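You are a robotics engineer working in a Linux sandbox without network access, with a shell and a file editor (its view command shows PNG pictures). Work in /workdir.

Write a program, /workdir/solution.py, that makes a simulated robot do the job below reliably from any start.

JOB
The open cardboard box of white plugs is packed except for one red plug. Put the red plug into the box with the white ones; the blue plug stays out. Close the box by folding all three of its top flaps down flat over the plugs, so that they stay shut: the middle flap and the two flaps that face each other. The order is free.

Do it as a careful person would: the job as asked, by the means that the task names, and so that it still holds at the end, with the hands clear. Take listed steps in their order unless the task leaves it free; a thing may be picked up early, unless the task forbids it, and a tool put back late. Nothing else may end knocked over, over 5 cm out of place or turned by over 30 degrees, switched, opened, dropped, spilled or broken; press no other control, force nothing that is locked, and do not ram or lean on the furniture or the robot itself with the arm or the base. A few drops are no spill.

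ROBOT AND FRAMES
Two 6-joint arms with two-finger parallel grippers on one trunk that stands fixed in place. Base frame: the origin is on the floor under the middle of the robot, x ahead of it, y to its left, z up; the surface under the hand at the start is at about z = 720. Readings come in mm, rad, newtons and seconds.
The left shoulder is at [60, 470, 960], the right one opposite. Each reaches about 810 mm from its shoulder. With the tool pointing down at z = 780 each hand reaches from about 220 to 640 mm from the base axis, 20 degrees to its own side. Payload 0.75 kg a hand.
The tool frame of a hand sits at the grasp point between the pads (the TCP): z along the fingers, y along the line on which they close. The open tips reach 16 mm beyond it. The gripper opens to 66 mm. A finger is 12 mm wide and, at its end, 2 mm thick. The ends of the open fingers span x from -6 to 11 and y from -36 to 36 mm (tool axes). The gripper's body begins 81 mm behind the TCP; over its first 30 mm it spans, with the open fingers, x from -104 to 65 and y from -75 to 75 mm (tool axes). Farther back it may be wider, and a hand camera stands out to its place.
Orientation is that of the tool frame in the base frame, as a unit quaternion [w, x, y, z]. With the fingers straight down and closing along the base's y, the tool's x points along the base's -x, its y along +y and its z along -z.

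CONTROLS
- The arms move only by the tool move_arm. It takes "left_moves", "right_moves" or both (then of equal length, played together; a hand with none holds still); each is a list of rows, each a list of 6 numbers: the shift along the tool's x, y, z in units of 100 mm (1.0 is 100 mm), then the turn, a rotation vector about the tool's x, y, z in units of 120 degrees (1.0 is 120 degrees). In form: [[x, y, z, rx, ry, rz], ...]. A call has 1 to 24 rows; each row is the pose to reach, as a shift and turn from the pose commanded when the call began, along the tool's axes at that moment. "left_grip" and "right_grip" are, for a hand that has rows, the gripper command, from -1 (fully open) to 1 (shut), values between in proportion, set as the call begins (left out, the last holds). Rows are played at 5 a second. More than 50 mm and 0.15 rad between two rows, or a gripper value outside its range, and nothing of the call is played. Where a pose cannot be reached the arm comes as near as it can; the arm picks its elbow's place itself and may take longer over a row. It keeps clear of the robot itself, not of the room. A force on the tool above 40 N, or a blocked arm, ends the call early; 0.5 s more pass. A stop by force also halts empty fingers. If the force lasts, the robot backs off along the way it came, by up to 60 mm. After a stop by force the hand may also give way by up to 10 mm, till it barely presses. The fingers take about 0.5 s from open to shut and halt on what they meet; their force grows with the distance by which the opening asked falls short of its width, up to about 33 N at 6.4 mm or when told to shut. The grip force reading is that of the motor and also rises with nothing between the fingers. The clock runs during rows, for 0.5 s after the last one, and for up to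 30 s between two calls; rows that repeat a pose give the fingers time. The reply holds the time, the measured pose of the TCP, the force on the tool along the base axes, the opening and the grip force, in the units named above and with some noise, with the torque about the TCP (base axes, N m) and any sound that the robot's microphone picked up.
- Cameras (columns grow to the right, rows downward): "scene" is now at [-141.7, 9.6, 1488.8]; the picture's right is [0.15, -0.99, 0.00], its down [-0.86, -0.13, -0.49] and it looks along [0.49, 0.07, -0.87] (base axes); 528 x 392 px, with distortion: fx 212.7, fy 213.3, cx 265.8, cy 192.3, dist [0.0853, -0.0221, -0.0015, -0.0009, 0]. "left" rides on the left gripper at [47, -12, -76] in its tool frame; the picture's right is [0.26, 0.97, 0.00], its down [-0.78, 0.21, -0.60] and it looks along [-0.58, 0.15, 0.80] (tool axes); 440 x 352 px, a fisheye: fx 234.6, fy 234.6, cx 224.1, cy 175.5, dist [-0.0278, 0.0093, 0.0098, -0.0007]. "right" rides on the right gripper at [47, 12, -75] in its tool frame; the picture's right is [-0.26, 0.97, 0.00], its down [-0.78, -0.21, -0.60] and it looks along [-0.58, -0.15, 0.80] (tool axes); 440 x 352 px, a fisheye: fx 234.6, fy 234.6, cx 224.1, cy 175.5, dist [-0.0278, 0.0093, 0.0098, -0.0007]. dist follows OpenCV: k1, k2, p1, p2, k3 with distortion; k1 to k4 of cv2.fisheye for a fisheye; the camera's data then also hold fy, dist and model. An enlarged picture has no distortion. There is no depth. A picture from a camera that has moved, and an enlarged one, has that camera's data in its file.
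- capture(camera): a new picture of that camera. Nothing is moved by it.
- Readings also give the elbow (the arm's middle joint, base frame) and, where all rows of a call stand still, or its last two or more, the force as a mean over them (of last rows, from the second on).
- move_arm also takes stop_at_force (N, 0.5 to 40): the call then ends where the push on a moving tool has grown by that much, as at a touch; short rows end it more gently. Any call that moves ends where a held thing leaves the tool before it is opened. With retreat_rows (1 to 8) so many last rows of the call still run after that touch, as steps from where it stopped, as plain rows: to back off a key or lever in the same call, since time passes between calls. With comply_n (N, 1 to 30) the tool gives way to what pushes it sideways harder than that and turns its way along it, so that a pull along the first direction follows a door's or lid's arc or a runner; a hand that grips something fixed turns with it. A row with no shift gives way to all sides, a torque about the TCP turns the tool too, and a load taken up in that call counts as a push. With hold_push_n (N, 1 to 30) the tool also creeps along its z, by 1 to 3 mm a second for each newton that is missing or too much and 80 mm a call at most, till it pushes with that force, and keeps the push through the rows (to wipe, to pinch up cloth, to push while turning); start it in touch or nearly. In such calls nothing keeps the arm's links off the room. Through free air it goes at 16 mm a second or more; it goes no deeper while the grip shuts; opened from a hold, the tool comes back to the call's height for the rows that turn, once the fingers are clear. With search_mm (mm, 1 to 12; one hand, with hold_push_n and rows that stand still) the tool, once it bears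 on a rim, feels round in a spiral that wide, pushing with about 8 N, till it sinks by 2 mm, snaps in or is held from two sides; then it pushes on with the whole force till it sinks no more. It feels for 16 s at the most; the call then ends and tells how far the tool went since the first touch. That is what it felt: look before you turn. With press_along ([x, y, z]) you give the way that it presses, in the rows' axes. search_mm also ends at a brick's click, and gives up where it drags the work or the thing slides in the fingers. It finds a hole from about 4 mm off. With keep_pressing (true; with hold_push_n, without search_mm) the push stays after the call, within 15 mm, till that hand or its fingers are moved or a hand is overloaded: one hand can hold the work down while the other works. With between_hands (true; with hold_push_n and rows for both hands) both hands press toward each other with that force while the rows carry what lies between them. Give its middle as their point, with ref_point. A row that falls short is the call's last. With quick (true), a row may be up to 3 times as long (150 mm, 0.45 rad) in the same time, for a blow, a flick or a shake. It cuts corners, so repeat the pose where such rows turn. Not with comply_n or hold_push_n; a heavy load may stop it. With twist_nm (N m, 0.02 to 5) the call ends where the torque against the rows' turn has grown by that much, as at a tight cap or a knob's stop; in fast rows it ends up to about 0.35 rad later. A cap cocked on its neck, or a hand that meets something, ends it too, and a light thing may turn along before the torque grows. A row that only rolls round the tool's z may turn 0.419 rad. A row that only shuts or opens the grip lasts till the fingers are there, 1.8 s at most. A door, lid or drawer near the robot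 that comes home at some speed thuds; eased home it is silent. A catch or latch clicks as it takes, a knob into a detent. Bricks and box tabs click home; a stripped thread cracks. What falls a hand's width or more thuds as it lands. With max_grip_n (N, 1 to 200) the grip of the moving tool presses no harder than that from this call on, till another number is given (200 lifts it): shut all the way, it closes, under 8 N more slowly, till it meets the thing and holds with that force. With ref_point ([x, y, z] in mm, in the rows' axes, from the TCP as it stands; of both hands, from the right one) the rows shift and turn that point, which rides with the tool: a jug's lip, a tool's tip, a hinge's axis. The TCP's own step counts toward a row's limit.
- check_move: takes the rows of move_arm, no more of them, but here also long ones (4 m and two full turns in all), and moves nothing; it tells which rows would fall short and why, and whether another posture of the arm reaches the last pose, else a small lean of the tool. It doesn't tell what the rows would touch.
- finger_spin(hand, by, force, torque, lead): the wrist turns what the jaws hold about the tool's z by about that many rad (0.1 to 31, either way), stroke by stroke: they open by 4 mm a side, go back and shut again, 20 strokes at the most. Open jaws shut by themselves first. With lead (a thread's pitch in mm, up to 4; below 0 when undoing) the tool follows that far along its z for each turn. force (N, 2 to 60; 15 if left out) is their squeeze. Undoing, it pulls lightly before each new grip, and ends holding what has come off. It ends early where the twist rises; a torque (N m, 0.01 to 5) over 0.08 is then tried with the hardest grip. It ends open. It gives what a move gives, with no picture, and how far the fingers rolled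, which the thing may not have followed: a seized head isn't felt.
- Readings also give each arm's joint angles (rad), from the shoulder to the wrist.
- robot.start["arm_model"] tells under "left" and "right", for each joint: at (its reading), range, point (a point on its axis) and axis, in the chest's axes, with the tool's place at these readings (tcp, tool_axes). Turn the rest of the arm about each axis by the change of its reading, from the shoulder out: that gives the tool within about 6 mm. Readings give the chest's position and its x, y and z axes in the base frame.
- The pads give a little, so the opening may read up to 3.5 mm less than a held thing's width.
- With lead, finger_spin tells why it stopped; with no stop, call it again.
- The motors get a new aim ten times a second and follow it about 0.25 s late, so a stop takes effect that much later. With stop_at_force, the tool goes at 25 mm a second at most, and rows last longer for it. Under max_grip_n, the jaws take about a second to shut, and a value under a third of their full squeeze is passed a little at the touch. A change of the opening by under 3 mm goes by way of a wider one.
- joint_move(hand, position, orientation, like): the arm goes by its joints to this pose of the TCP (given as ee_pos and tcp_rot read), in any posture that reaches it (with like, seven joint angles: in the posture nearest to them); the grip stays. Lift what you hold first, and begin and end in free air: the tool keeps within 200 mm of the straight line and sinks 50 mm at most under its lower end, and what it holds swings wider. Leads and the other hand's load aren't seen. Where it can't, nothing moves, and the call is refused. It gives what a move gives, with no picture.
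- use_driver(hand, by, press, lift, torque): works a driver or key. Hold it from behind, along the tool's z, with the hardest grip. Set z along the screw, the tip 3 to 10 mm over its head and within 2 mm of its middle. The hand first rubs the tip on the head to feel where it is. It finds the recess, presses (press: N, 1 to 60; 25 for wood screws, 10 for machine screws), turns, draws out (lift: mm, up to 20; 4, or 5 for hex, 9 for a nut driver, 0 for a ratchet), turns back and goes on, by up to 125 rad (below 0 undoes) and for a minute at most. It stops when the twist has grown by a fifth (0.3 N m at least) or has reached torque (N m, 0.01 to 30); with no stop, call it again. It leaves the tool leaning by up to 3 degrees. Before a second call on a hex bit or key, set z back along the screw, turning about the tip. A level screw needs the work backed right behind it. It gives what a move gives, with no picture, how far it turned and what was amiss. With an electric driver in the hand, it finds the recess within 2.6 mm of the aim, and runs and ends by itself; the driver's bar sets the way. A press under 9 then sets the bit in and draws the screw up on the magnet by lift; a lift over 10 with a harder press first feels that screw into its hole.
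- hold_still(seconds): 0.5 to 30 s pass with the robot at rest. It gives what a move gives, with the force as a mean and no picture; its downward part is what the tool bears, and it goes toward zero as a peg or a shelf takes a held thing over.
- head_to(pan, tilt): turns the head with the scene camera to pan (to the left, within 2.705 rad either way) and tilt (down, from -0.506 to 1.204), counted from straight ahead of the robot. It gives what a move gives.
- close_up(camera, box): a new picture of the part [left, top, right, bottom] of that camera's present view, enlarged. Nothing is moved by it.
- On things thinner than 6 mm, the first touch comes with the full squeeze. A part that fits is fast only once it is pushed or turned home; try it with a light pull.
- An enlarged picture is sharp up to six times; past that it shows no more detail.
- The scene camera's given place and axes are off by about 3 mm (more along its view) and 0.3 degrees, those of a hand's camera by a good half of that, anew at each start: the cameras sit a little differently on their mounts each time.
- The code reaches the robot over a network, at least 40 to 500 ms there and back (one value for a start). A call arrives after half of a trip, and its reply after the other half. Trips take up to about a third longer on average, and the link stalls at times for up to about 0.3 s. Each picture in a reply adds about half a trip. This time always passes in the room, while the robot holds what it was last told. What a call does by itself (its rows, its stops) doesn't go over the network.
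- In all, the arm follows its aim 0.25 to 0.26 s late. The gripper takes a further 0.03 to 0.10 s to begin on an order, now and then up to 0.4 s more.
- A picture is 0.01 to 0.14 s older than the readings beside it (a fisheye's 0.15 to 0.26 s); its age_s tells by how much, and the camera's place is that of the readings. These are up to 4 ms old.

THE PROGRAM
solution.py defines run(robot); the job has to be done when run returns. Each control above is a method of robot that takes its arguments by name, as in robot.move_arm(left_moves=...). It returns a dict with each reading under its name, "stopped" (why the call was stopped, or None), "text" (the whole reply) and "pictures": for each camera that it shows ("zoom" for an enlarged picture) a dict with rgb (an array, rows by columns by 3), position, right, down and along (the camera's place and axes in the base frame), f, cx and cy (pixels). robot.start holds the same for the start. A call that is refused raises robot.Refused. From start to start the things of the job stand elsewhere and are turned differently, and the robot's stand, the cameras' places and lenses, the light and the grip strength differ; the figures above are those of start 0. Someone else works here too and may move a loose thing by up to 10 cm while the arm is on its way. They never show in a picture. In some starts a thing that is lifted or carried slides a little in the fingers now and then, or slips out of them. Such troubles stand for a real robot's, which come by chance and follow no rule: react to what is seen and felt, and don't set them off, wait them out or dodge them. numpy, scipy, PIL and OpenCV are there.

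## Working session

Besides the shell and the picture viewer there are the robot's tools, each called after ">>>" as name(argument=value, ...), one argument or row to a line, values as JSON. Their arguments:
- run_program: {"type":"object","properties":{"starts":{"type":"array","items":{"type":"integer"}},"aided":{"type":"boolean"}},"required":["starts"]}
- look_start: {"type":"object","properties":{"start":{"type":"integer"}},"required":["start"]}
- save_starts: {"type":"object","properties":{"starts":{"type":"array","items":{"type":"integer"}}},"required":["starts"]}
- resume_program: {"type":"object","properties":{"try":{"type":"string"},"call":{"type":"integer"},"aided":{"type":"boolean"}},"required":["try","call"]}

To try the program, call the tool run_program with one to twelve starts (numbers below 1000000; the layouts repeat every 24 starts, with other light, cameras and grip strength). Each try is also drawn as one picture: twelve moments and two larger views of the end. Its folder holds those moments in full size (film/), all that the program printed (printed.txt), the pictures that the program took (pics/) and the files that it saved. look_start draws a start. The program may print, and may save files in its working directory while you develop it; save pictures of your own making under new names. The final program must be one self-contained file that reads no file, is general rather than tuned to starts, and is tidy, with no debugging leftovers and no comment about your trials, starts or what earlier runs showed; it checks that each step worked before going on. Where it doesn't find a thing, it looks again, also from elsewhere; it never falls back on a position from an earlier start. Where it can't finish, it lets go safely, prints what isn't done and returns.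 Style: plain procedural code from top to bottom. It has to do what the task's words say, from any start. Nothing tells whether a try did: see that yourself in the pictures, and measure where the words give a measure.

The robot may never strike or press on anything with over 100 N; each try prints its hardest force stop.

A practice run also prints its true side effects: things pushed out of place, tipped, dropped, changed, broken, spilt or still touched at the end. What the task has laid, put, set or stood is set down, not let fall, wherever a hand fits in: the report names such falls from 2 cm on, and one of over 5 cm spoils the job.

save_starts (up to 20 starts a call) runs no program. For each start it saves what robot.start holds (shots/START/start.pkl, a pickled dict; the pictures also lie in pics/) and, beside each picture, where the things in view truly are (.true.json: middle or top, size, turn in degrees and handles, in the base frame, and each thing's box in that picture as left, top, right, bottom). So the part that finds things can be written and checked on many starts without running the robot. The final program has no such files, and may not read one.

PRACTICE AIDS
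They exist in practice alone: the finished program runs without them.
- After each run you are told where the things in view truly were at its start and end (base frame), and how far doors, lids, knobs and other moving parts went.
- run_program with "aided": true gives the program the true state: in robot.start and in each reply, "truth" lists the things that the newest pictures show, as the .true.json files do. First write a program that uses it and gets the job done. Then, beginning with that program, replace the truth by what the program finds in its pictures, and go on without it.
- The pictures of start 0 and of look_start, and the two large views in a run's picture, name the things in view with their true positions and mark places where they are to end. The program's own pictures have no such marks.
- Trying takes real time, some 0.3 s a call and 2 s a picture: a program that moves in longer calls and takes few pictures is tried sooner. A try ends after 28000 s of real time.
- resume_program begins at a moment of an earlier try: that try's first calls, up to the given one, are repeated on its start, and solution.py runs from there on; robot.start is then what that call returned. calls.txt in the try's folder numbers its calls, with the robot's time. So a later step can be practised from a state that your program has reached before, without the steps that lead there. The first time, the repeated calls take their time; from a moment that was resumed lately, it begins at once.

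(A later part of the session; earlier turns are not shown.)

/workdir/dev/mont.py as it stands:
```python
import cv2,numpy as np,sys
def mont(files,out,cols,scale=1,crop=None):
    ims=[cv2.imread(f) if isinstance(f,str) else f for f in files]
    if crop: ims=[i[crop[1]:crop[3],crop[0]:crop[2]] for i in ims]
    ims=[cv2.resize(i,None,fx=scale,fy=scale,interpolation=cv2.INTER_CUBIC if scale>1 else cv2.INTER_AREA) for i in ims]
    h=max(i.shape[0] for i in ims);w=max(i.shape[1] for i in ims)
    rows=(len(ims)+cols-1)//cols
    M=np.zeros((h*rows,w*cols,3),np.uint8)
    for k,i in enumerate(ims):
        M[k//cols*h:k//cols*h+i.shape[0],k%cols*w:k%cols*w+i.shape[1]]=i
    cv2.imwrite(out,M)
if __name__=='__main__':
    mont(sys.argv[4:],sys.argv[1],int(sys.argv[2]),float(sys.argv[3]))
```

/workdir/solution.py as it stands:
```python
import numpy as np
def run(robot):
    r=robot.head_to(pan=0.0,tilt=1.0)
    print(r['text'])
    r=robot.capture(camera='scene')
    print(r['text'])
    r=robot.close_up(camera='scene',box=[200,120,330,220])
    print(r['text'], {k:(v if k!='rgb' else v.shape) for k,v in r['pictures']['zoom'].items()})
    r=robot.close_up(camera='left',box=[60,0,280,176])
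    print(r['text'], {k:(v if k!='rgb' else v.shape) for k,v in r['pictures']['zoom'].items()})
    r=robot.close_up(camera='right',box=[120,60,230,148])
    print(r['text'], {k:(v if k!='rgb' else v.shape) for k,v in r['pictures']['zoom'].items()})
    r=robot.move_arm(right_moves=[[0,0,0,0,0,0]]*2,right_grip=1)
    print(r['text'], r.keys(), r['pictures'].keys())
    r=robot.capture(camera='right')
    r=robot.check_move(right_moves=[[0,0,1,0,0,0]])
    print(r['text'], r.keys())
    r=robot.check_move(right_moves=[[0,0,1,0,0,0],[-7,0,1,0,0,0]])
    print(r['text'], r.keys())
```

View /workdir/dev/m.png

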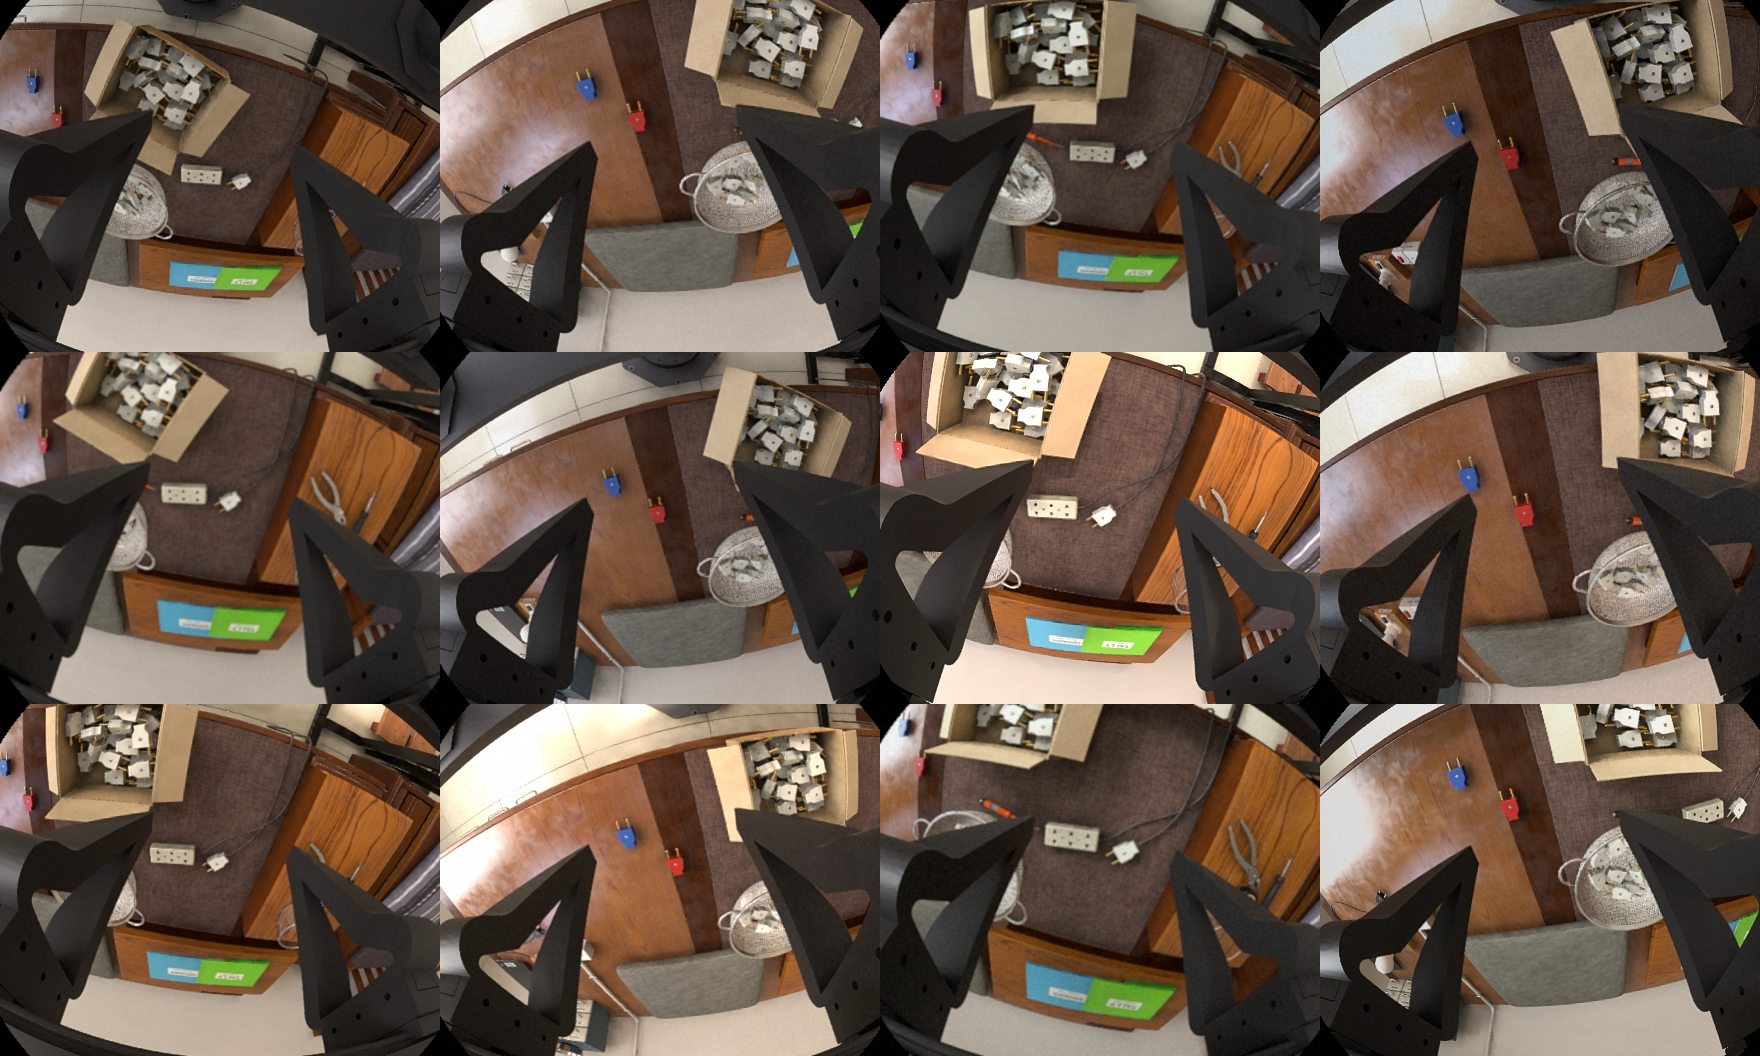

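>>> run_program(
  starts=[0],
  aided=true,
)

```text
start 0: the program ran to its end; ended at 6 s after 9 calls; force stops 0; side effects: none; picture: runs/004_start0/film.png
truly, at the start (base frame, mm): red plug middle [460.0, -180.0, 727.0], turned -90.0 degrees; cardboard box middle [348.0, 59.0, 759.0], turned -109.0 degrees; back box flap middle [427.0, 31.0, 824.0], turned to 100.0 degrees (shut 0.0, open 100.0); left box flap middle [381.0, 161.0, 790.0], turned to 204.3 degrees (shut 0.0, open 204.0); right box flap middle [311.0, -40.0, 787.0], turned to 212.3 degrees (shut 0.0, open 212.0); white plug middle [290.0, 4.0, 766.0], turned 89.0 degrees; white plug middle [311.0, 24.0, 756.0], turned 3.0 degrees; white plug middle [337.0, 26.0, 748.0], turned 85.0 degrees; white plug middle [346.0, -11.0, 731.0], turned -109.0 degrees; white plug middle [279.0, 37.0, 756.0], turned -180.0 degrees; white plug middle [369.0, 51.0, 746.0], turned 143.0 degrees; white plug middle [299.0, 107.0, 761.0], turned 152.0 degrees; white plug middle [306.0, 18.0, 731.0], turned -14.0 degrees; white plug middle [274.0, 30.0, 731.0], turned 163.0 degrees; white plug middle [350.0, 111.0, 760.0], turned 81.0 degrees; white plug middle [314.0, 71.0, 750.0], turned -25.0 degrees
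truly, at the end (base frame, mm): red plug middle [460.0, -180.0, 727.0], turned -90.0 degrees; cardboard box middle [348.0, 59.0, 759.0], turned -109.0 degrees; back box flap middle [427.0, 31.0, 824.0], turned to 100.0 degrees (shut 0.0, open 100.0); left box flap middle [381.0, 161.0, 790.0], turned to 204.3 degrees (shut 0.0, open 204.0); right box flap middle [311.0, -40.0, 787.0], turned to 212.3 degrees (shut 0.0, open 212.0); white plug middle [290.0, 4.0, 766.0], turned 89.0 degrees; white plug middle [311.0, 24.0, 756.0], turned 3.0 degrees; white plug middle [337.0, 26.0, 748.0], turned 85.0 degrees; white plug middle [346.0, -11.0, 731.0], turned -109.0 degrees; white plug middle [279.0, 37.0, 756.0], turned -180.0 degrees; white plug middle [369.0, 51.0, 746.0], turned 143.0 degrees; white plug middle [299.0, 107.0, 761.0], turned 152.0 degrees; white plug middle [306.0, 18.0, 731.0], turned -14.0 degrees; white plug middle [274.0, 30.0, 731.0], turned 163.0 degrees; white plug middle [350.0, 111.0, 760.0], turned 81.0 degrees; white plug middle [314.0, 71.0, 750.0], turned -25.0 degrees
truly, parts that move: back box flap turns from 0 (shut) to 100 (open) degrees: 100 at the start, 100 to 100 on the way, 100 at the end; left box flap turns from 0 (shut) to 204 (open) degrees: 204.3 at the start, 204.3 to 204.3 on the way, 204.3 at the end; right box flap turns from 0 (shut) to 212 (open) degrees: 212.3 at the start, 212.3 to 212.3 on the way, 212.3 at the end
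  ,  0.    ]), 'down': array([-0.8417, -0.0011, -0.5399]), 'along': array([ 5.399e-01,  7.000e-04, -8.417e-01]), 'f': 844.2, 'cx': 266.7, 'cy': 283.1, 'age_s': 0.034, 'rgb': (393, 528, 3)}
1.29 times; it has an f, cx and cy of its own {'position': array([ 214.9,  111.9, 1152. ]), 'right': array([-0.2566,  0.9664,  0.0127]), 'down': array([0.7786, 0.1989, 0.5952]), 'along': array([ 0.5727,  0.1626, -0.8035]), 'f': 302.8, 'cx': 346.3, 'cy': 404.6, 'age_s': 0.193, 'rgb': (440, 440, 3)}
3.37 times; it has an f, cx and cy of its own {'position': array([ 292.7,  -85. , 1099.2]), 'right': array([ 0.254 ,  0.9672, -0.0132]), 'down': array([ 0.7819, -0.1974,  0.5912]), 'along': array([ 0.5692, -0.1605, -0.8064]), 'f': 789.5, 'cx': 418.2, 'cy': 498.2, 'age_s': 0.224, 'rgb': (440, 440, 3)}
time: 5.0
left_ee_pos: [262.2, 125.4, 1077.0]
left_tcp_rot: [-0.003, 0.0, 1.0, 0.006]
left_contact_force: [1.0, -1.5, 0.7]
left_mean force: [1.37, -2.3, 2.32]
left_torque: [0.06, 0.12, -0.03]
left_finger_gap: 66.1
left_gripper_force: 0.0
left_joint angles: [1.04, 0.15, 0.0, 1.325, 0.0, 1.682, 1.04]
left_elbow: [113.1, 379.9, 1248.0]
right_ee_pos: [339.8, -97.5, 1023.8]
right_tcp_rot: [-0.005, -0.001, 1.0, -0.005]
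right_contact_force: [2.7, 2.4, 2.2]
right_mean force: [2.38, 3.04, 1.76]
right_torque: [-0.03, 0.15, -0.01]
right_finger_gap: 0.0
right_gripper_force: 26.2
right_joint angles: [0.925, 0.389, 0.0, 1.152, 0.003, 1.614, 0.923]
right_elbow: [161.8, -335.1, 1215.1]
right joints allow a turn about the tool's z of: [2.094, -3.84]
chest position: [-0.0, -0.1, 959.9]
chest axes: [[1.0, 0.0, 0.0], [0.0, 1.0, 0.0], [0.0, 0.0, 1.0]]
head pan, tilt: [0.002, 1.0] dict_keys(['stopped', 'text', 'time', 'left_ee_pos', 'left_tcp_rot', 'left_contact_force', 'left_mean force', 'left_torque', 'left_finger_gap', 'left_gripper_force', 'left_joint angles', 'left_elbow', 'right_ee_pos', 'right_tcp_rot', 'right_contact_force', 'right_mean force', 'right_torque', 'right_finger_gap', 'right_gripper_force', 'right_joint angles', 'right_elbow', "right joints allow a turn about the tool's z of", 'chest position', 'chest axes', 'head pan, tilt', 'truth', 'pictures']) dict_keys([])
every row is in reach dict_keys(['stopped', 'text', 'every row is in reach', 'truth', 'pictures'])
right hand would fall short: row 2 (row 2: the arm is stretched; short by 534.0 mm and 0.0 rad; no clear posture reaches the last pose from here) dict_keys(['stopped', 'text', 'right hand would fall short', 'truth', 'pictures'])
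```

```bash
cd /workdir; ls -R runs/004_start0; cat runs/004_start0/calls.txt; head -c 3000 runs/004_start0/printed.txt; python3 dev/mont.py dev/m.png 3 1.2 runs/004_start0/pics/*.png
```

```text
runs/004_start0:
calls.txt
film
film.png
pics
printed.txt
solution.py

runs/004_start0/film:
00_0s.png
01_0s.png
02_0s.png
03_2s.png
04_2s.png
05_2s.png
06_2s.png
07_2s.png
08_2s.png
09_6s.png
10_6s.png
11_6s.png

runs/004_start0/pics:
000_left.json
000_left.png
000_right.json
000_right.png
000_scene.json
000_scene.png
002_scene.json
002_scene.png
003_zoom.json
003_zoom.png
004_zoom.json
004_zoom.png
005_zoom.json
005_zoom.png
007_right.json
007_right.png
1 1.3 s head_to
2 1.7 s capture
3 2.2 s close_up
4 2.7 s close_up
5 3.2 s close_up
6 5.0 s move_arm
7 5.4 s capture
8 5.9 s check_move
9 6.2 s check_move
time: 1.3
left_ee_pos: [262.2, 125.3, 1077.2]
left_tcp_rot: [-0.003, 0.0, 1.0, 0.006]
left_contact_force: [2.7, -3.3, 2.8]
left_torque: [0.06, 0.12, 0.01]
left_finger_gap: 66.1
left_gripper_force: 0.0
left_joint angles: [1.04, 0.15, 0.0, 1.323, 0.0, 1.682, 1.04]
left_elbow: [113.1, 379.9, 1248.0]
right_ee_pos: [339.8, -97.5, 1024.0]
right_tcp_rot: [-0.005, -0.001, 1.0, -0.005]
right_contact_force: [2.4, 3.6, 2.1]
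right_torque: [-0.16, 0.05, -0.01]
right_finger_gap: 66.1
right_gripper_force: 0.1
right_joint angles: [0.925, 0.391, 0.0, 1.152, 0.003, 1.616, 0.923]
right_elbow: [161.8, -335.1, 1215.1]
chest position: [-0.0, -0.1, 959.9]
chest axes: [[1.0, 0.0, 0.0], [0.0, 1.0, 0.0], [0.0, 0.0, 1.0]]
head pan, tilt: [0.002, 1.0]
taken
3.97 times; it has an f, cx and cy of its own {'position': array([-1.3730e+02,  1.0000e-01,  1.4927e+03]), 'right': array([ 0.0013, -1.    ,  0.    ]), 'down': array([-0.8417, -0.0011, -0.5399]), 'along': array([ 5.399e-01,  7.000e-04, -8.417e-01]), 'f': 844.2, 'cx': 266.7, 'cy': 283.1, 'age_s': 0.034, 'rgb': (393, 528, 3)}
1.29 times; it has an f, cx and cy of its own {'position': array([ 214.9,  111.9, 1152. ]), 'right': array([-0.2566,  0.9664,  0.0127]), 'down': array([0.7786, 0.1989, 0.5952]), 'along': array([ 0.5727,  0.1626, -0.8035]), 'f': 302.8, 'cx': 346.3, 'cy': 404.6, 'age_s': 0.193, 'rgb': (440, 440, 3)}
3.37 times; it has an f, cx and cy of its own {'position': array([ 292.7,  -85. , 1099.2]), 'right': array([ 0.254 ,  0.9672, -0.0132]), 'down': array([ 0.7819, -0.1974,  0.5912]), 'along': array([ 0.5692, -0.1605, -0.8064]), 'f': 789.5, 'cx': 418.2, 'cy': 498.2, 'age_s': 0.224, 'rgb': (440, 440, 3)}
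time: 5.0
left_ee_pos: [262.2, 125.4, 1077.0]
left_tcp_rot: [-0.003, 0.0, 1.0, 0.006]
left_contact_force: [1.0, -1.5, 0.7]
left_mean force: [1.37, -2.3, 2.32]
left_torque: [0.06, 0.12, -0.03]
left_finger_gap: 66.1
left_gripper_force: 0.0
left_joint angles: [1.04, 0.15, 0.0, 1.325, 0.0, 1.682, 1.04]
left_elbow: [113.1, 379.9, 1248.0]
right_ee_pos: [339.8, -97.5, 1023.8]
right_tcp_rot: [-0.005, -0.001, 1.0, -0.005]
right_contact_force: [2.7, 2.4, 2.2]
right_mean force: [2.38, 3.04, 1.76]
right_torque: [-0.03, 0.15, -0.01]
right_finger_gap: 0.0
right_gripper_force: 26.2
right_joint angles: [0.925, 0.389, 0.0, 1.152, 0.003, 1.614, 0.923]
right_elbow: [161.8, -335.1, 1215.1]
right joints allow a turn about the tool's z of: [2.094, -3.84]
chest position: [-0.0, -0.1, 959.9]
chest axes: [[1.0, 0.0, 0.0], [0.0, 1.0, 0.0], [0.0, 0.0, 1.0]]
head pan, tilt: [0.002, 1.0] dict_keys(['stopped', 'text', 'time', 'left_ee_pos', 'left_tcp_rot', 'left_contact_force', 'left_mean force', 'left_torque', 'left_finger_gap', 'left_gripper_force', 'left_joint angles', 'left_elbow', 'right_ee_pos', 'right_tcp_rot', 'right_contact_force', 'right_mean force', 'right_torque', 'right_finger_gap', 'right_gripper_force', 'right_joint angles', 'right_elbow', "right joints allow a turn about the tool's z of", 'chest position', 'chest axes', 'head
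```

View /workdir/dev/m.png

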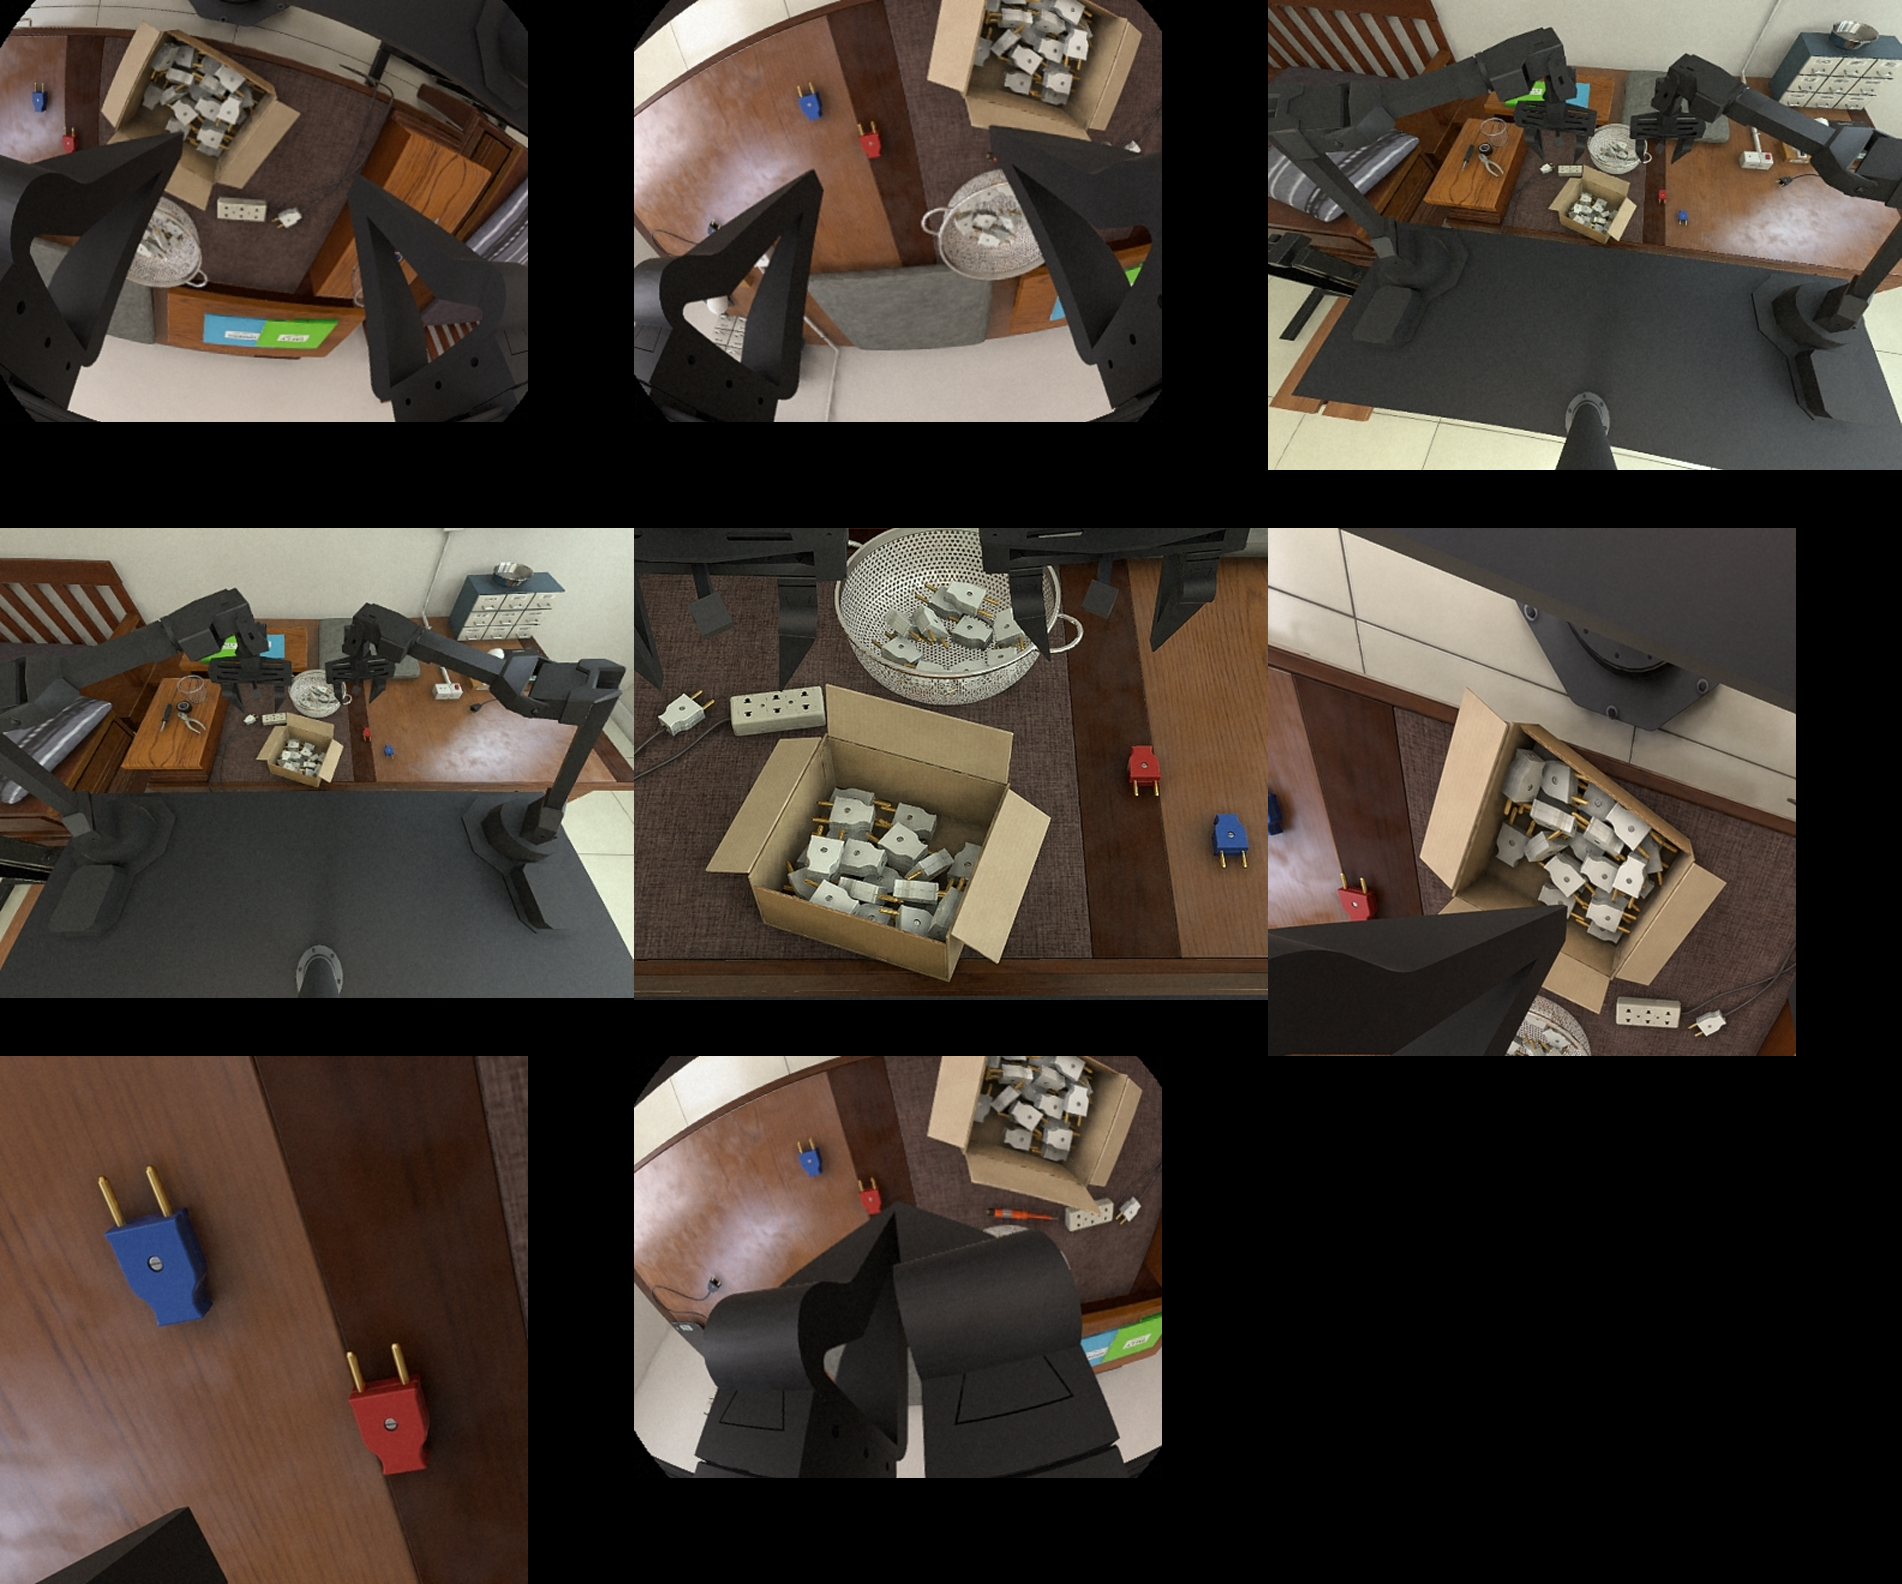

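View /workdir/runs/004_start0/film.png

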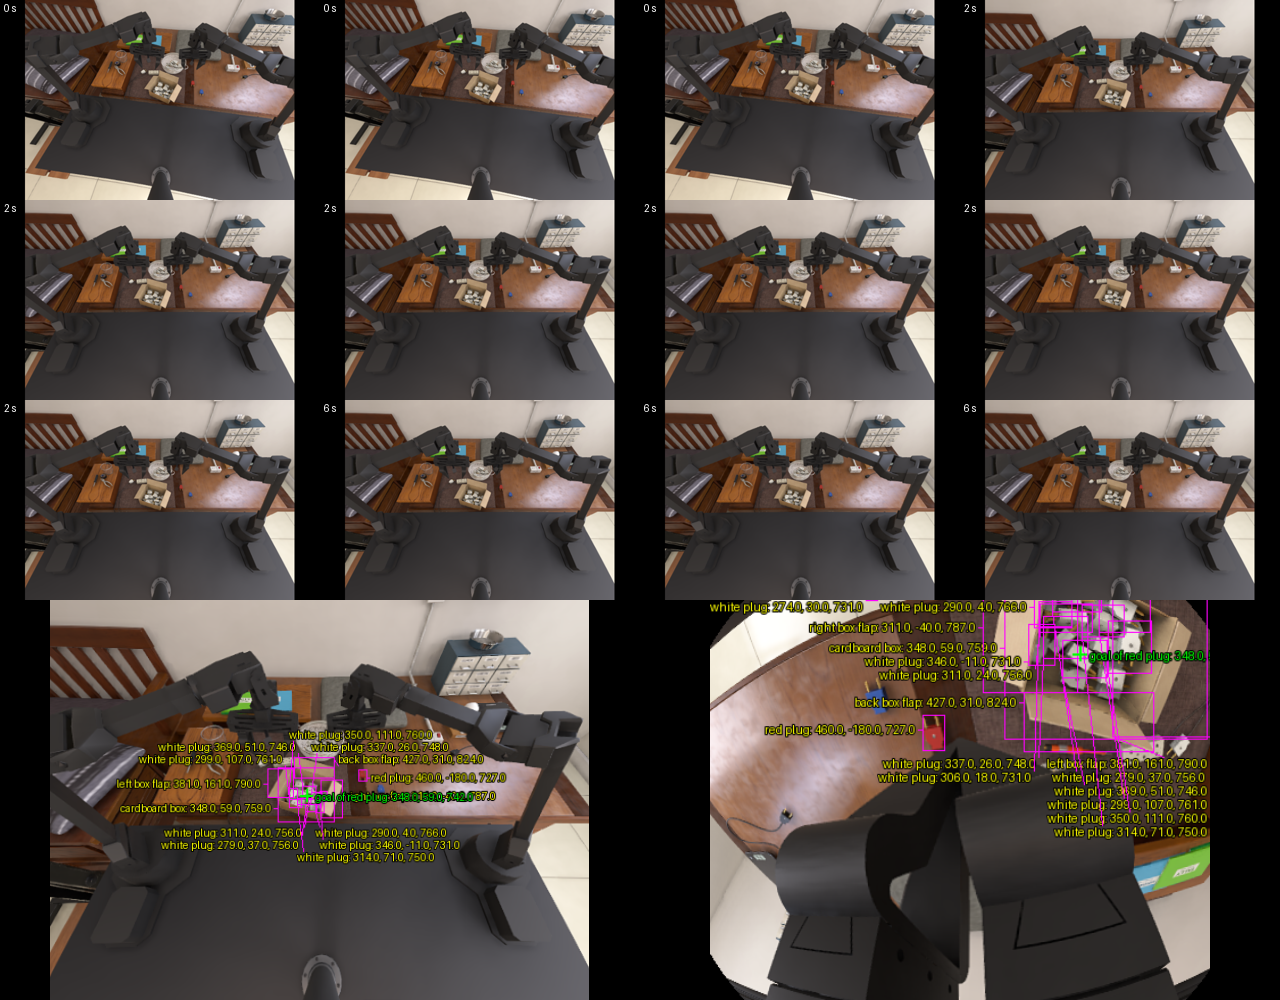

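```bash
cd /workdir; cat > dev/camerr.py <<'E'
import json,pickle,numpy as np,cv2
def proj(p,P):
    P=np.atleast_2d(P)-p['position']
    c=np.stack([P@p['right'],P@p['down'],P@p['along']],1)
    x=c[:,0]/c[:,2];y=c[:,1]/c[:,2]
    d=p.get('dist')
    if p.get('model')=='fisheye':
        r=np.hypot(x,y);t=np.arctan(r);td=t*(1+d[0]*t**2+d[1]*t**4+d[2]*t**6+d[3]*t**8);x=x*td/r;y=y*td/r
    elif d is not None:
        r2=x*x+y*y;k=1+d[0]*r2+d[1]*r2**2+d[4]*r2**3
        x,y=x*k+2*d[2]*x*y+d[3]*(r2+2*x*x),y*k+d[2]*(r2+2*y*y)+2*d[3]*x*y
    return np.stack([x*p['f']+p['cx'],y*p.get('fy',p['f'])+p['cy']],1)
for s in range(24):
    d=pickle.load(open(f'shots/{s}/start.pkl','rb'))
    out=[]
    for c in ['scene','left','right']:
        p=d['pictures'][c]
        t=[x for x in json.load(open(f'shots/{s}/pics/000_{c}.true.json'))['things'] if x['name']=='red plug' and 'box' in x]
        if t:
            b=t[0]['box'];e=np.array([(b[0]+b[2])/2,(b[1]+b[3])/2])-proj(p,t[0]['centre'])[0]
            out.append((c,e.round(1).tolist(),p['f']))
    print(s,out,d['pictures']['scene']['position'],d['head pan, tilt'])
E
python3 dev/camerr.py
```

```text
0 [('scene', [0.1, -1.2], 212.7), ('left', [-11.3, -7.2], 234.6), ('right', [-2.5, -19.2], 234.6)] [-141.7    9.6 1488.8] [0.147, 1.058]
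1 [('scene', [1.4, 0.1], 217.4), ('left', [0.4, -5.2], 234.6), ('right', [-12.5, 7.9], 234.6)] [-140.   -18.1 1492.5] [-0.265, 1.005]
2 [('scene', [1.6, 0.2], 243.9), ('left', [4.9, 10.9], 234.6), ('right', [-4.4, 8.4], 234.6)] [-136.5   15.3 1495.6] [0.215, 0.96]
3 [('scene', [-0.2, -0.8], 195.1), ('left', [0.9, 3.9], 234.6), ('right', [-2.3, 12.5], 234.6)] [-1.3770e+02  8.0000e-01  1.4924e+03] [0.01, 1.005]
4 [('scene', [-0.6, 0.4], 204.8), ('left', [-4.0, -9.9], 234.6), ('right', [4.7, -0.3], 234.6)] [-138.8   15.8 1493.2] [0.227, 0.993]
5 [('scene', [-1.3, -0.8], 236.3), ('left', [-2.5, 4.6], 234.6), ('right', [-2.1, 4.2], 234.6)] [-137.    17.  1495.5] [0.237, 0.962]
6 [('scene', [2.0, 0.1], 249.6), ('left', [7.3, 8.0], 234.6), ('right', [-3.5, 4.9], 234.6)] [-146.8   24.2 1487.8] [0.382, 1.073]
7 [('scene', [0.2, -1.7], 263.1), ('left', [22.7, 5.4], 234.6), ('right', [3.4, -2.8], 234.6)] [-135.     8.7 1496. ] [0.119, 0.953]
8 [('scene', [0.5, -1.4], 256.5), ('left', [5.1, -7.0], 234.6), ('right', [-5.8, 7.4], 234.6)] [-127.3   -6.9 1506.8] [-0.086, 0.812]
9 [('scene', [-0.3, 0.1], 191.0), ('left', [8.7, -1.5], 234.6), ('right', [2.3, 5.6], 234.6)] [-145.2    5.5 1485.2] [0.089, 1.115]
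10 [('scene', [0.8, -0.2], 201.2), ('left', [-4.8, -10.9], 234.6), ('right', [6.4, 2.1], 234.6)] [-135.7   28.5 1501.8] [0.38, 0.876]
11 [('scene', [-0.3, -0.6], 200.3), ('left', [-5.6, -0.4], 234.6), ('right', [-0.4, 4.9], 234.6)] [-146.    -7.2 1484.6] [-0.117, 1.126]
12 [('scene', [0.4, -0.7], 198.0), ('left', [-2.9, 6.9], 234.6), ('right', [1.2, -11.2], 234.6)] [-129.2   -7.4 1503.7] [-0.094, 0.852]
13 [('scene', [1.5, 0.6], 217.6), ('left', [-1.0, -3.1], 234.6), ('right', [-2.8, -6.7], 234.6)] [-132.8   24.3 1503.7] [0.316, 0.853]
14 [('scene', [1.6, -0.5], 198.1), ('left', [6.4, 4.1], 234.6), ('right', [-11.3, 5.5], 234.6)] [-140.2    4.9 1489.9] [0.073, 1.042]
15 [('scene', [0.3, -2.7], 238.6), ('left', [-0.3, 0.6], 234.6), ('right', [-1.7, -1.7], 234.6)] [-130.   -18.3 1505.3] [-0.236, 0.833]
16 [('scene', [0.0, -0.8], 205.4), ('left', [1.9, -8.4], 234.6), ('right', [7.0, 7.7], 234.6)] [-128.2   -8.7 1505.8] [-0.11, 0.827]
17 [('scene', [-0.1, -0.6], 225.0), ('left', [8.8, 4.2], 234.6), ('right', [-3.3, 6.8], 234.6)] [-130.4  -20.5 1505.7] [-0.26, 0.827]
18 [('scene', [-0.0, -0.9], 224.4), ('left', [14.1, -4.1], 234.6), ('right', [4.6, -18.0], 234.6)] [-133.5  -16.4 1499.8] [-0.22, 0.902]
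19 [('scene', [0.3, 0.0], 251.0), ('left', [-2.1, -4.0], 234.6), ('right', [-3.9, 4.8], 234.6)] [-134.7   19.  1499. ] [0.257, 0.915]
20 [('scene', [0.5, -0.8], 264.0), ('left', [-2.1, -7.5], 234.6), ('right', [1.7, -5.2], 234.6)] [-136.2   17.8 1496.7] [0.246, 0.944]
21 [('scene', [1.9, -1.5], 252.3), ('left', [5.7, 2.7], 234.6), ('right', [-6.1, 10.1], 234.6)] [-133.1   13.  1499.4] [0.175, 0.908]
22 [('scene', [1.4, -1.3], 210.0), ('left', [-19.5, 1.8], 234.6), ('right', [-6.0, 7.9], 234.6)] [-143.9  -25.6 1491.1] [-0.386, 1.025]
23 [('scene', [0.7, -0.3], 210.8), ('left', [-2.9, -4.0], 234.6), ('right', [2.7, -2.8], 234.6)] [-143.6  -11.7 1487.4] [-0.183, 1.08]
```

```bash
cd /workdir; python3 - <<'E'
import json
seen=set()
for s in [7,11,22,21,6,2,3]:
    for c in ['scene','left','right']:
        for x in json.load(open(f'shots/{s}/pics/000_{c}.true.json'))['things']:
            if x['name'] in('white plug',) or 'flap' in x['name'] or (s,x['name']) in seen: continue
            seen.add((s,x['name'])); print(s,{k:v for k,v in x.items() if k!='box'})
# white plugs in the box frame
import numpy as np
W={}
for s in range(40):
    for c in ['scene','left','right']:
        T=json.load(open(f'shots/{s}/pics/000_{c}.true.json'))['things']
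        b=[x for x in T if x['name']=='cardboard box']
        if not b: continue
        b=b[0];a=np.radians(b['yaw']+90);R=np.array([[np.cos(a),np.sin(a)],[-np.sin(a),np.cos(a)]])
        for x in T:
            if x['name']=='white plug':
                uv=R@(np.array(x['centre'][:2])-b['centre'][:2])
                k=[q for q in W if np.linalg.norm(np.array(q)-[*uv,x['centre'][2]])<4]
                if k: W[k[0]][0]+=1
                else: W[(*uv.round().tolist(),x['centre'][2])]=[1,x['foot_top_z'],x['tilt'],round(x['yaw']-b['yaw']-90)]
for k,v in W.items(): print(k,v)
E
```

```text
7 {'name': 'red plug', 'centre': [410.0, -130.0, 727.0], 'size': [29.0, 15.0, 54.0], 'yaw': -90.0, 'tilt': 90, 'foot_top_z': [720.0, 735.0]}
7 {'name': 'cardboard box', 'centre': [283.0, 87.0, 759.0], 'size': [172.0, 160.0, 78.0], 'yaw': -91.0, 'tilt': 0, 'foot_top_z': [720.0, 798.0]}
7 {'name': 'steel pliers', 'centre': [402.0, 482.0, 809.0], 'size': [109.0, 73.0, 8.0], 'yaw': -90.0, 'tilt': 0, 'foot_top_z': [805.0, 813.0]}
7 {'name': 'pliers handle', 'centre': [397.0, 494.0, 810.0], 'moves': 'turns', 'axis': [0.0, 0.0, -1.0], 'pivot': [419.0, 515.0, 809.0], 'now': 0.0, 'shut_open': [0.0, 36.0]}
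7 {'name': 'plug cover', 'centre': [483.0, 320.0, 731.0], 'size': [28.0, 37.0, 7.0], 'yaw': 48.0, 'tilt': 0, 'foot_top_z': [728.0, 735.0]}
7 {'name': 'three-way socket block', 'centre': [487.0, 223.0, 730.0], 'size': [37.0, 90.0, 21.0], 'yaw': -171.0, 'tilt': 0, 'foot_top_z': [720.0, 741.0]}
11 {'name': 'red plug', 'centre': [410.0, -180.0, 727.0], 'size': [29.0, 15.0, 54.0], 'yaw': -90.0, 'tilt': 90, 'foot_top_z': [720.0, 735.0]}
11 {'name': 'cardboard box', 'centre': [280.0, 75.0, 759.0], 'size': [172.0, 160.0, 78.0], 'yaw': -92.0, 'tilt': 0, 'foot_top_z': [720.0, 798.0]}
11 {'name': 'steel pliers', 'centre': [402.0, 432.0, 809.0], 'size': [109.0, 73.0, 8.0], 'yaw': -90.0, 'tilt': 0, 'foot_top_z': [805.0, 813.0]}
11 {'name': 'pliers handle', 'centre': [397.0, 444.0, 810.0], 'moves': 'turns', 'axis': [0.0, 0.0, -1.0], 'pivot': [419.0, 465.0, 809.0], 'now': 0.0, 'shut_open': [0.0, 36.0]}
11 {'name': 'glass cup', 'centre': [516.0, 439.0, 839.0], 'size': [85.0, 83.0, 68.0], 'yaw': -90.0, 'tilt': 0, 'foot_top_z': [805.0, 873.0]}
22 {'name': 'red plug', 'centre': [410.0, -230.0, 727.0], 'size': [29.0, 15.0, 54.0], 'yaw': -90.0, 'tilt': 90, 'foot_top_z': [720.0, 735.0]}
22 {'name': 'cardboard box', 'centre': [322.0, 3.0, 759.0], 'size': [172.0, 160.0, 78.0], 'yaw': -90.0, 'tilt': 0, 'foot_top_z': [720.0, 798.0]}
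22 {'name': 'steel pliers', 'centre': [402.0, 382.0, 809.0], 'size': [109.0, 73.0, 8.0], 'yaw': -90.0, 'tilt': 0, 'foot_top_z': [805.0, 813.0]}
22 {'name': 'pliers handle', 'centre': [397.0, 394.0, 810.0], 'moves': 'turns', 'axis': [0.0, 0.0, -1.0], 'pivot': [419.0, 415.0, 809.0], 'now': 0.0, 'shut_open': [0.0, 36.0]}
22 {'name': 'plug cover', 'centre': [483.0, 220.0, 731.0], 'size': [28.0, 37.0, 7.0], 'yaw': 48.0, 'tilt': 0, 'foot_top_z': [728.0, 735.0]}
22 {'name': 'glass cup', 'centre': [516.0, 389.0, 839.0], 'size': [85.0, 83.0, 68.0], 'yaw': -90.0, 'tilt': 0, 'foot_top_z': [805.0, 873.0]}
22 {'name': 'three-way socket block', 'centre': [487.0, 123.0, 730.0], 'size': [37.0, 90.0, 21.0], 'yaw': -171.0, 'tilt': 0, 'foot_top_z': [720.0, 741.0]}
22 {'name': 'lead plug', 'centre': [483.0, 220.0, 724.0], 'size': [28.0, 7.0, 37.0], 'yaw': 48.0, 'tilt': 90, 'foot_top_z': [720.0, 727.0]}
21 {'name': 'red plug', 'centre': [410.0, -180.0, 727.0], 'size': [29.0, 15.0, 54.0], 'yaw': -90.0, 'tilt': 90, 'foot_top_z': [720.0, 735.0]}
21 {'name': 'cardboard box', 'centre': [285.0, 22.0, 759.0], 'size': [172.0, 160.0, 78.0], 'yaw': -90.0, 'tilt': 0, 'foot_top_z': [720.0, 798.0]}
21 {'name': 'three-way socket block', 'centre': [487.0, 173.0, 730.0], 'size': [37.0, 90.0, 21.0], 'yaw': -171.0, 'tilt': 0, 'foot_top_z': [720.0, 741.0]}
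21 {'name': 'blue plug', 'centre': [330.0, -250.0, 727.0], 'size': [29.0, 15.0, 54.0], 'yaw': -90.0, 'tilt': 90, 'foot_top_z': [720.0, 735.0]}
6 {'name': 'red plug', 'centre': [460.0, -130.0, 727.0], 'size': [29.0, 15.0, 54.0], 'yaw': -90.0, 'tilt': 90, 'foot_top_z': [720.0, 735.0]}
6 {'name': 'cardboard box', 'centre': [354.0, 84.0, 759.0], 'size': [172.0, 160.0, 78.0], 'yaw': -88.0, 'tilt': 0, 'foot_top_z': [720.0, 798.0]}
6 {'name': 'steel pliers', 'centre': [452.0, 482.0, 809.0], 'size': [109.0, 73.0, 8.0], 'yaw': -90.0, 'tilt': 0, 'foot_top_z': [805.0, 813.0]}
6 {'name': 'pliers handle', 'centre': [447.0, 494.0, 810.0], 'moves': 'turns', 'axis': [0.0, 0.0, -1.0], 'pivot': [469.0, 515.0, 809.0], 'now': 0.0, 'shut_open': [0.0, 36.0]}
6 {'name': 'glass cup', 'centre': [566.0, 489.0, 839.0], 'size': [85.0, 83.0, 68.0], 'yaw': -90.0, 'tilt': 0, 'foot_top_z': [805.0, 873.0]}
6 {'name': 'insulating tape roll', 'centre': [514.0, 521.0, 814.0], 'size': [47.0, 45.0, 18.0], 'yaw': -70.0, 'tilt': 0, 'foot_top_z': [805.0, 823.0]}
6 {'name': 'plug cover', 'centre': [533.0, 320.0, 731.0], 'size': [28.0, 37.0, 7.0], 'yaw': 48.0, 'tilt': 0, 'foot_top_z': [728.0, 735.0]}
2 {'name': 'red plug', 'centre': [460.0, -130.0, 727.0], 'size': [29.0, 15.0, 54.0], 'yaw': -90.0, 'tilt': 90, 'foot_top_z': [720.0, 735.0]}
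2 {'name': 'cardboard box', 'centre': [336.0, 117.0, 759.0], 'size': [172.0, 160.0, 78.0], 'yaw': -114.0, 'tilt': 0, 'foot_top_z': [720.0, 798.0]}
2 {'name': 'steel pliers', 'centre': [452.0, 482.0, 809.0], 'size': [109.0, 73.0, 8.0], 'yaw': -90.0, 'tilt': 0, 'foot_top_z': [805.0, 813.0]}
3 {'name': 'red plug', 'centre': [460.0, -180.0, 727.0], 'size': [29.0, 15.0, 54.0], 'yaw': -90.0, 'tilt': 90, 'foot_top_z': [720.0, 735.0]}
3 {'name': 'cardboard box', 'centre': [336.0, 77.0, 759.0], 'size': [172.0, 160.0, 78.0], 'yaw': -96.0, 'tilt': 0, 'foot_top_z': [720.0, 798.0]}
3 {'name': 'blue plug', 'centre': [380.0, -250.0, 727.0], 'size': [29.0, 15.0, 54.0], 'yaw': -90.0, 'tilt': 90, 'foot_top_z': [720.0, 735.0]}
(-37.0, -71.0, 766.0) [111, [747.0, 785.0], 83, 108]
(-24.0, -45.0, 756.0) [102, [738.0, 774.0], 86, 22]
(0.0, -35.0, 748.0) [96, [725.0, 772.0], 108, 104]
(21.0, -67.0, 731.0) [87, [724.0, 739.0], 90, -90]
(-58.0, -43.0, 756.0) [93, [739.0, 773.0], 112, -161]
(22.0, -1.0, 746.0) [69, [739.0, 754.0], 90, 162]
(-62.0, 29.0, 761.0) [75, [754.0, 769.0], 90, 171]
(-26.0, -52.0, 731.0) [75, [724.0, 739.0], 90, 5]
(-61.0, -52.0, 731.0) [72, [724.0, 739.0], 90, 182]
(-15.0, 50.0, 760.0) [84, [749.0, 772.0], 86, 100]
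(-36.0, 0.0, 750.0) [57, [732.0, 768.0], 93, -6]
(-60.0, -15.0, 746.0) [54, [739.0, 754.0], 90, 1]
(-40.0, 56.0, 746.0) [51, [739.0, 754.0], 90, 136]
(35.0, 55.0, 746.0) [48, [739.0, 754.0], 90, 190]
(-3.0, 29.0, 744.0) [33, [733.0, 756.0], 82, 180]
(-52.0, 52.0, 731.0) [12, [724.0, 739.0], 90, 186]
(56.0, 4.0, 731.0) [12, [724.0, 739.0], 90, -176]
(-14.0, 50.0, 731.0) [18, [724.0, 739.0], 90, -6]
(57.0, 51.0, 731.0) [15, [724.0, 739.0], 90, 2]
(23.0, 53.0, 731.0) [18, [724.0, 739.0], 90, -185]
(22.0, -12.0, 731.0) [6, [724.0, 739.0], 90, -2]
```

```bash
cd /workdir; cat > dev/lib0.py <<'E'
import numpy as np, cv2, pickle
from scipy.spatial.transform import Rotation as Rot
np.set_printoptions(precision=1, suppress=True, linewidth=200)
S = {}
def quat(q): return Rot.from_quat([q[1], q[2], q[3], q[0]]).as_matrix()
def rotvec(v): return Rot.from_rotvec(v).as_matrix()
def rz(a): return rotvec([0, 0, a])
DOWN = np.diag([-1.0, 1.0, -1.0])
def note(r):
    if 'left_ee_pos' in r: S['r'] = r
    if r.get('truth'): S['truth'] = r['truth']
    return r
def meas(h): return np.array(S['r'][h + '_ee_pos'], float), quat(S['r'][h + '_tcp_rot'])
def init(robot):
    note(robot.start)
    for h in ('left', 'right'): S[h] = meas(h)
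def dense(start, way, step=40, turn=0.13):
    out = []; p0, R0 = start
    for p, R in way:
        p = np.array(p, float); w = Rot.from_matrix(R0.T @ R).as_rotvec()
        n = max(1, int(np.ceil(max(np.linalg.norm(p - p0) / step, np.linalg.norm(w) / turn))))
        out += [(p0 + (p - p0) * k / n, R0 @ rotvec(w * k / n)) for k in range(1, n + 1)]
        p0, R0 = p, R
    return out
def rows(base, poses):
    p0, R0 = base
    return [[*(R0.T @ (p - p0) / 100).tolist(), *(Rot.from_matrix(R0.T @ R).as_rotvec() / np.radians(120)).tolist()] for p, R in poses]
def move(robot, h, way, grip=None, step=40, v=False, **kw):
    poses = dense(S[h], way, step)
    for i in range(0, len(poses), 24):
        part = poses[i:i + 24]
        a = {h + '_moves': rows(S[h], part)}
        if grip is not None: a[h + '_grip'] = grip
        r = note(robot.move_arm(**a, **kw))
        S[h] = part[-1]
        if r['stopped']:
            print('STOP', r['stopped']); S[h] = meas(h); break
    p, R = meas(h)
    if v: print(h, 't', r['time'], 'cmd', part[-1][0], 'err', p - part[-1][0], 'rot', np.degrees(Rot.from_matrix(R @ part[-1][1].T).as_rotvec()), 'F', r[h + '_contact_force'], 'gap', r[h + '_finger_gap'], r[h + '_gripper_force'])
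    return r
def project(p, P):
    P = np.atleast_2d(P) - p['position']
    c = np.stack([P @ p['right'], P @ p['down'], P @ p['along']], 1)
    x = c[:, 0] / c[:, 2]; y = c[:, 1] / c[:, 2]
    d = p.get('dist')
    if p.get('model') == 'fisheye':
        r = np.hypot(x, y); t = np.arctan(r); td = t * (1 + d[0] * t**2 + d[1] * t**4 + d[2] * t**6 + d[3] * t**8); x = x * td / r; y = y * td / r
    elif d is not None:
        r2 = x * x + y * y; k = 1 + d[0] * r2 + d[1] * r2**2 + d[4] * r2**3
        x, y = x * k + 2 * d[2] * x * y + d[3] * (r2 + 2 * x * x), y * k + d[2] * (r2 + 2 * y * y) + 2 * d[3] * x * y
    return np.stack([x * p['f'] + p['cx'], y * p.get('fy', p['f']) + p['cy']], 1)
def zoom(robot, P, half=50):
    c = project(S['scene'], P)[0]
    return note(robot.close_up(camera='scene', box=[int(c[0] - half), int(c[1] - half * .75), int(c[0] + half), int(c[1] + half * .75)]))
def thing(n):
    t = S['truth']
    t = t['things'] if isinstance(t, dict) else t
    x = [x for x in t if x['name'] == n]
    return x[0] if x else None
def flaps():
    return [(thing(n + ' box flap') or {}).get('now') for n in ('back', 'left', 'right')], (thing('cardboard box') or {}).get('centre'), (thing('cardboard box') or {}).get('yaw')
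E
cat > dev/e1.py <<'E'
def run(robot):
    init(robot)
    print(str(robot.start['truth'])[:300])
    note(robot.head_to(pan=0.0,tilt=0.9))
    S['scene']=note(robot.capture(camera='scene'))['pictures']['scene']
    move(robot,'left',[([350,300,1050],DOWN)],v=1)
    move(robot,'right',[([300,-50,1100],DOWN)],grip=1,v=1)
    # fingers pointing left (+y), tool x up/down ...
    Ra=rotvec([np.radians(70),0,0])@rz(np.radians(90))@DOWN
    print(Ra)
    move(robot,'right',[([330,0,1100],Ra)],grip=1,v=1)
    print(S['r']['right_joint angles'])
    zoom(robot,meas('right')[0]-meas('right')[1][:,2]*80,70)
    Ra=rotvec([np.radians(70),0,0])@rz(np.radians(40))@DOWN
    move(robot,'right',[([330,0,1100],Ra)],grip=1,v=1)
    print(S['r']['right_joint angles'])
    zoom(robot,meas('right')[0]-meas('right')[1][:,2]*80,70)
    Ra=rotvec([0,np.radians(45),0])@rotvec([np.radians(90),0,0])@rz(np.radians(90))@DOWN
    Ra=np.array([[.7,0,.7],[0,0,0],[0,1,0]]).T
    z=np.array([0,1.,0]);y=np.array([.75,0,-.66]);y/=np.linalg.norm(y)
    Ra=np.stack([np.cross(y,z),y,z],1)
    if Ra[2,0]<0: Ra=Ra@rz(np.pi)
    move(robot,'right',[([330,60,1080],Ra)],grip=1,v=1)
    print(S['r']['right_joint angles'])
    zoom(robot,meas('right')[0]-meas('right')[1][:,2]*80,60)
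    move(robot,'right',[([330,60,1080],Ra@rz(np.pi/2))],grip=1,v=1)
    print(S['r']['right_joint angles'])
    zoom(robot,meas('right')[0]-meas('right')[1][:,2]*80,60)
    move(robot,'right',[([330,60,1080],Ra@rz(np.pi/2))]*3,grip=-1,v=1)
    zoom(robot,meas('right')[0]-meas('right')[1][:,2]*80,60)
E
cat dev/lib0.py dev/e1.py > solution.py
```

```text
(no output)
```

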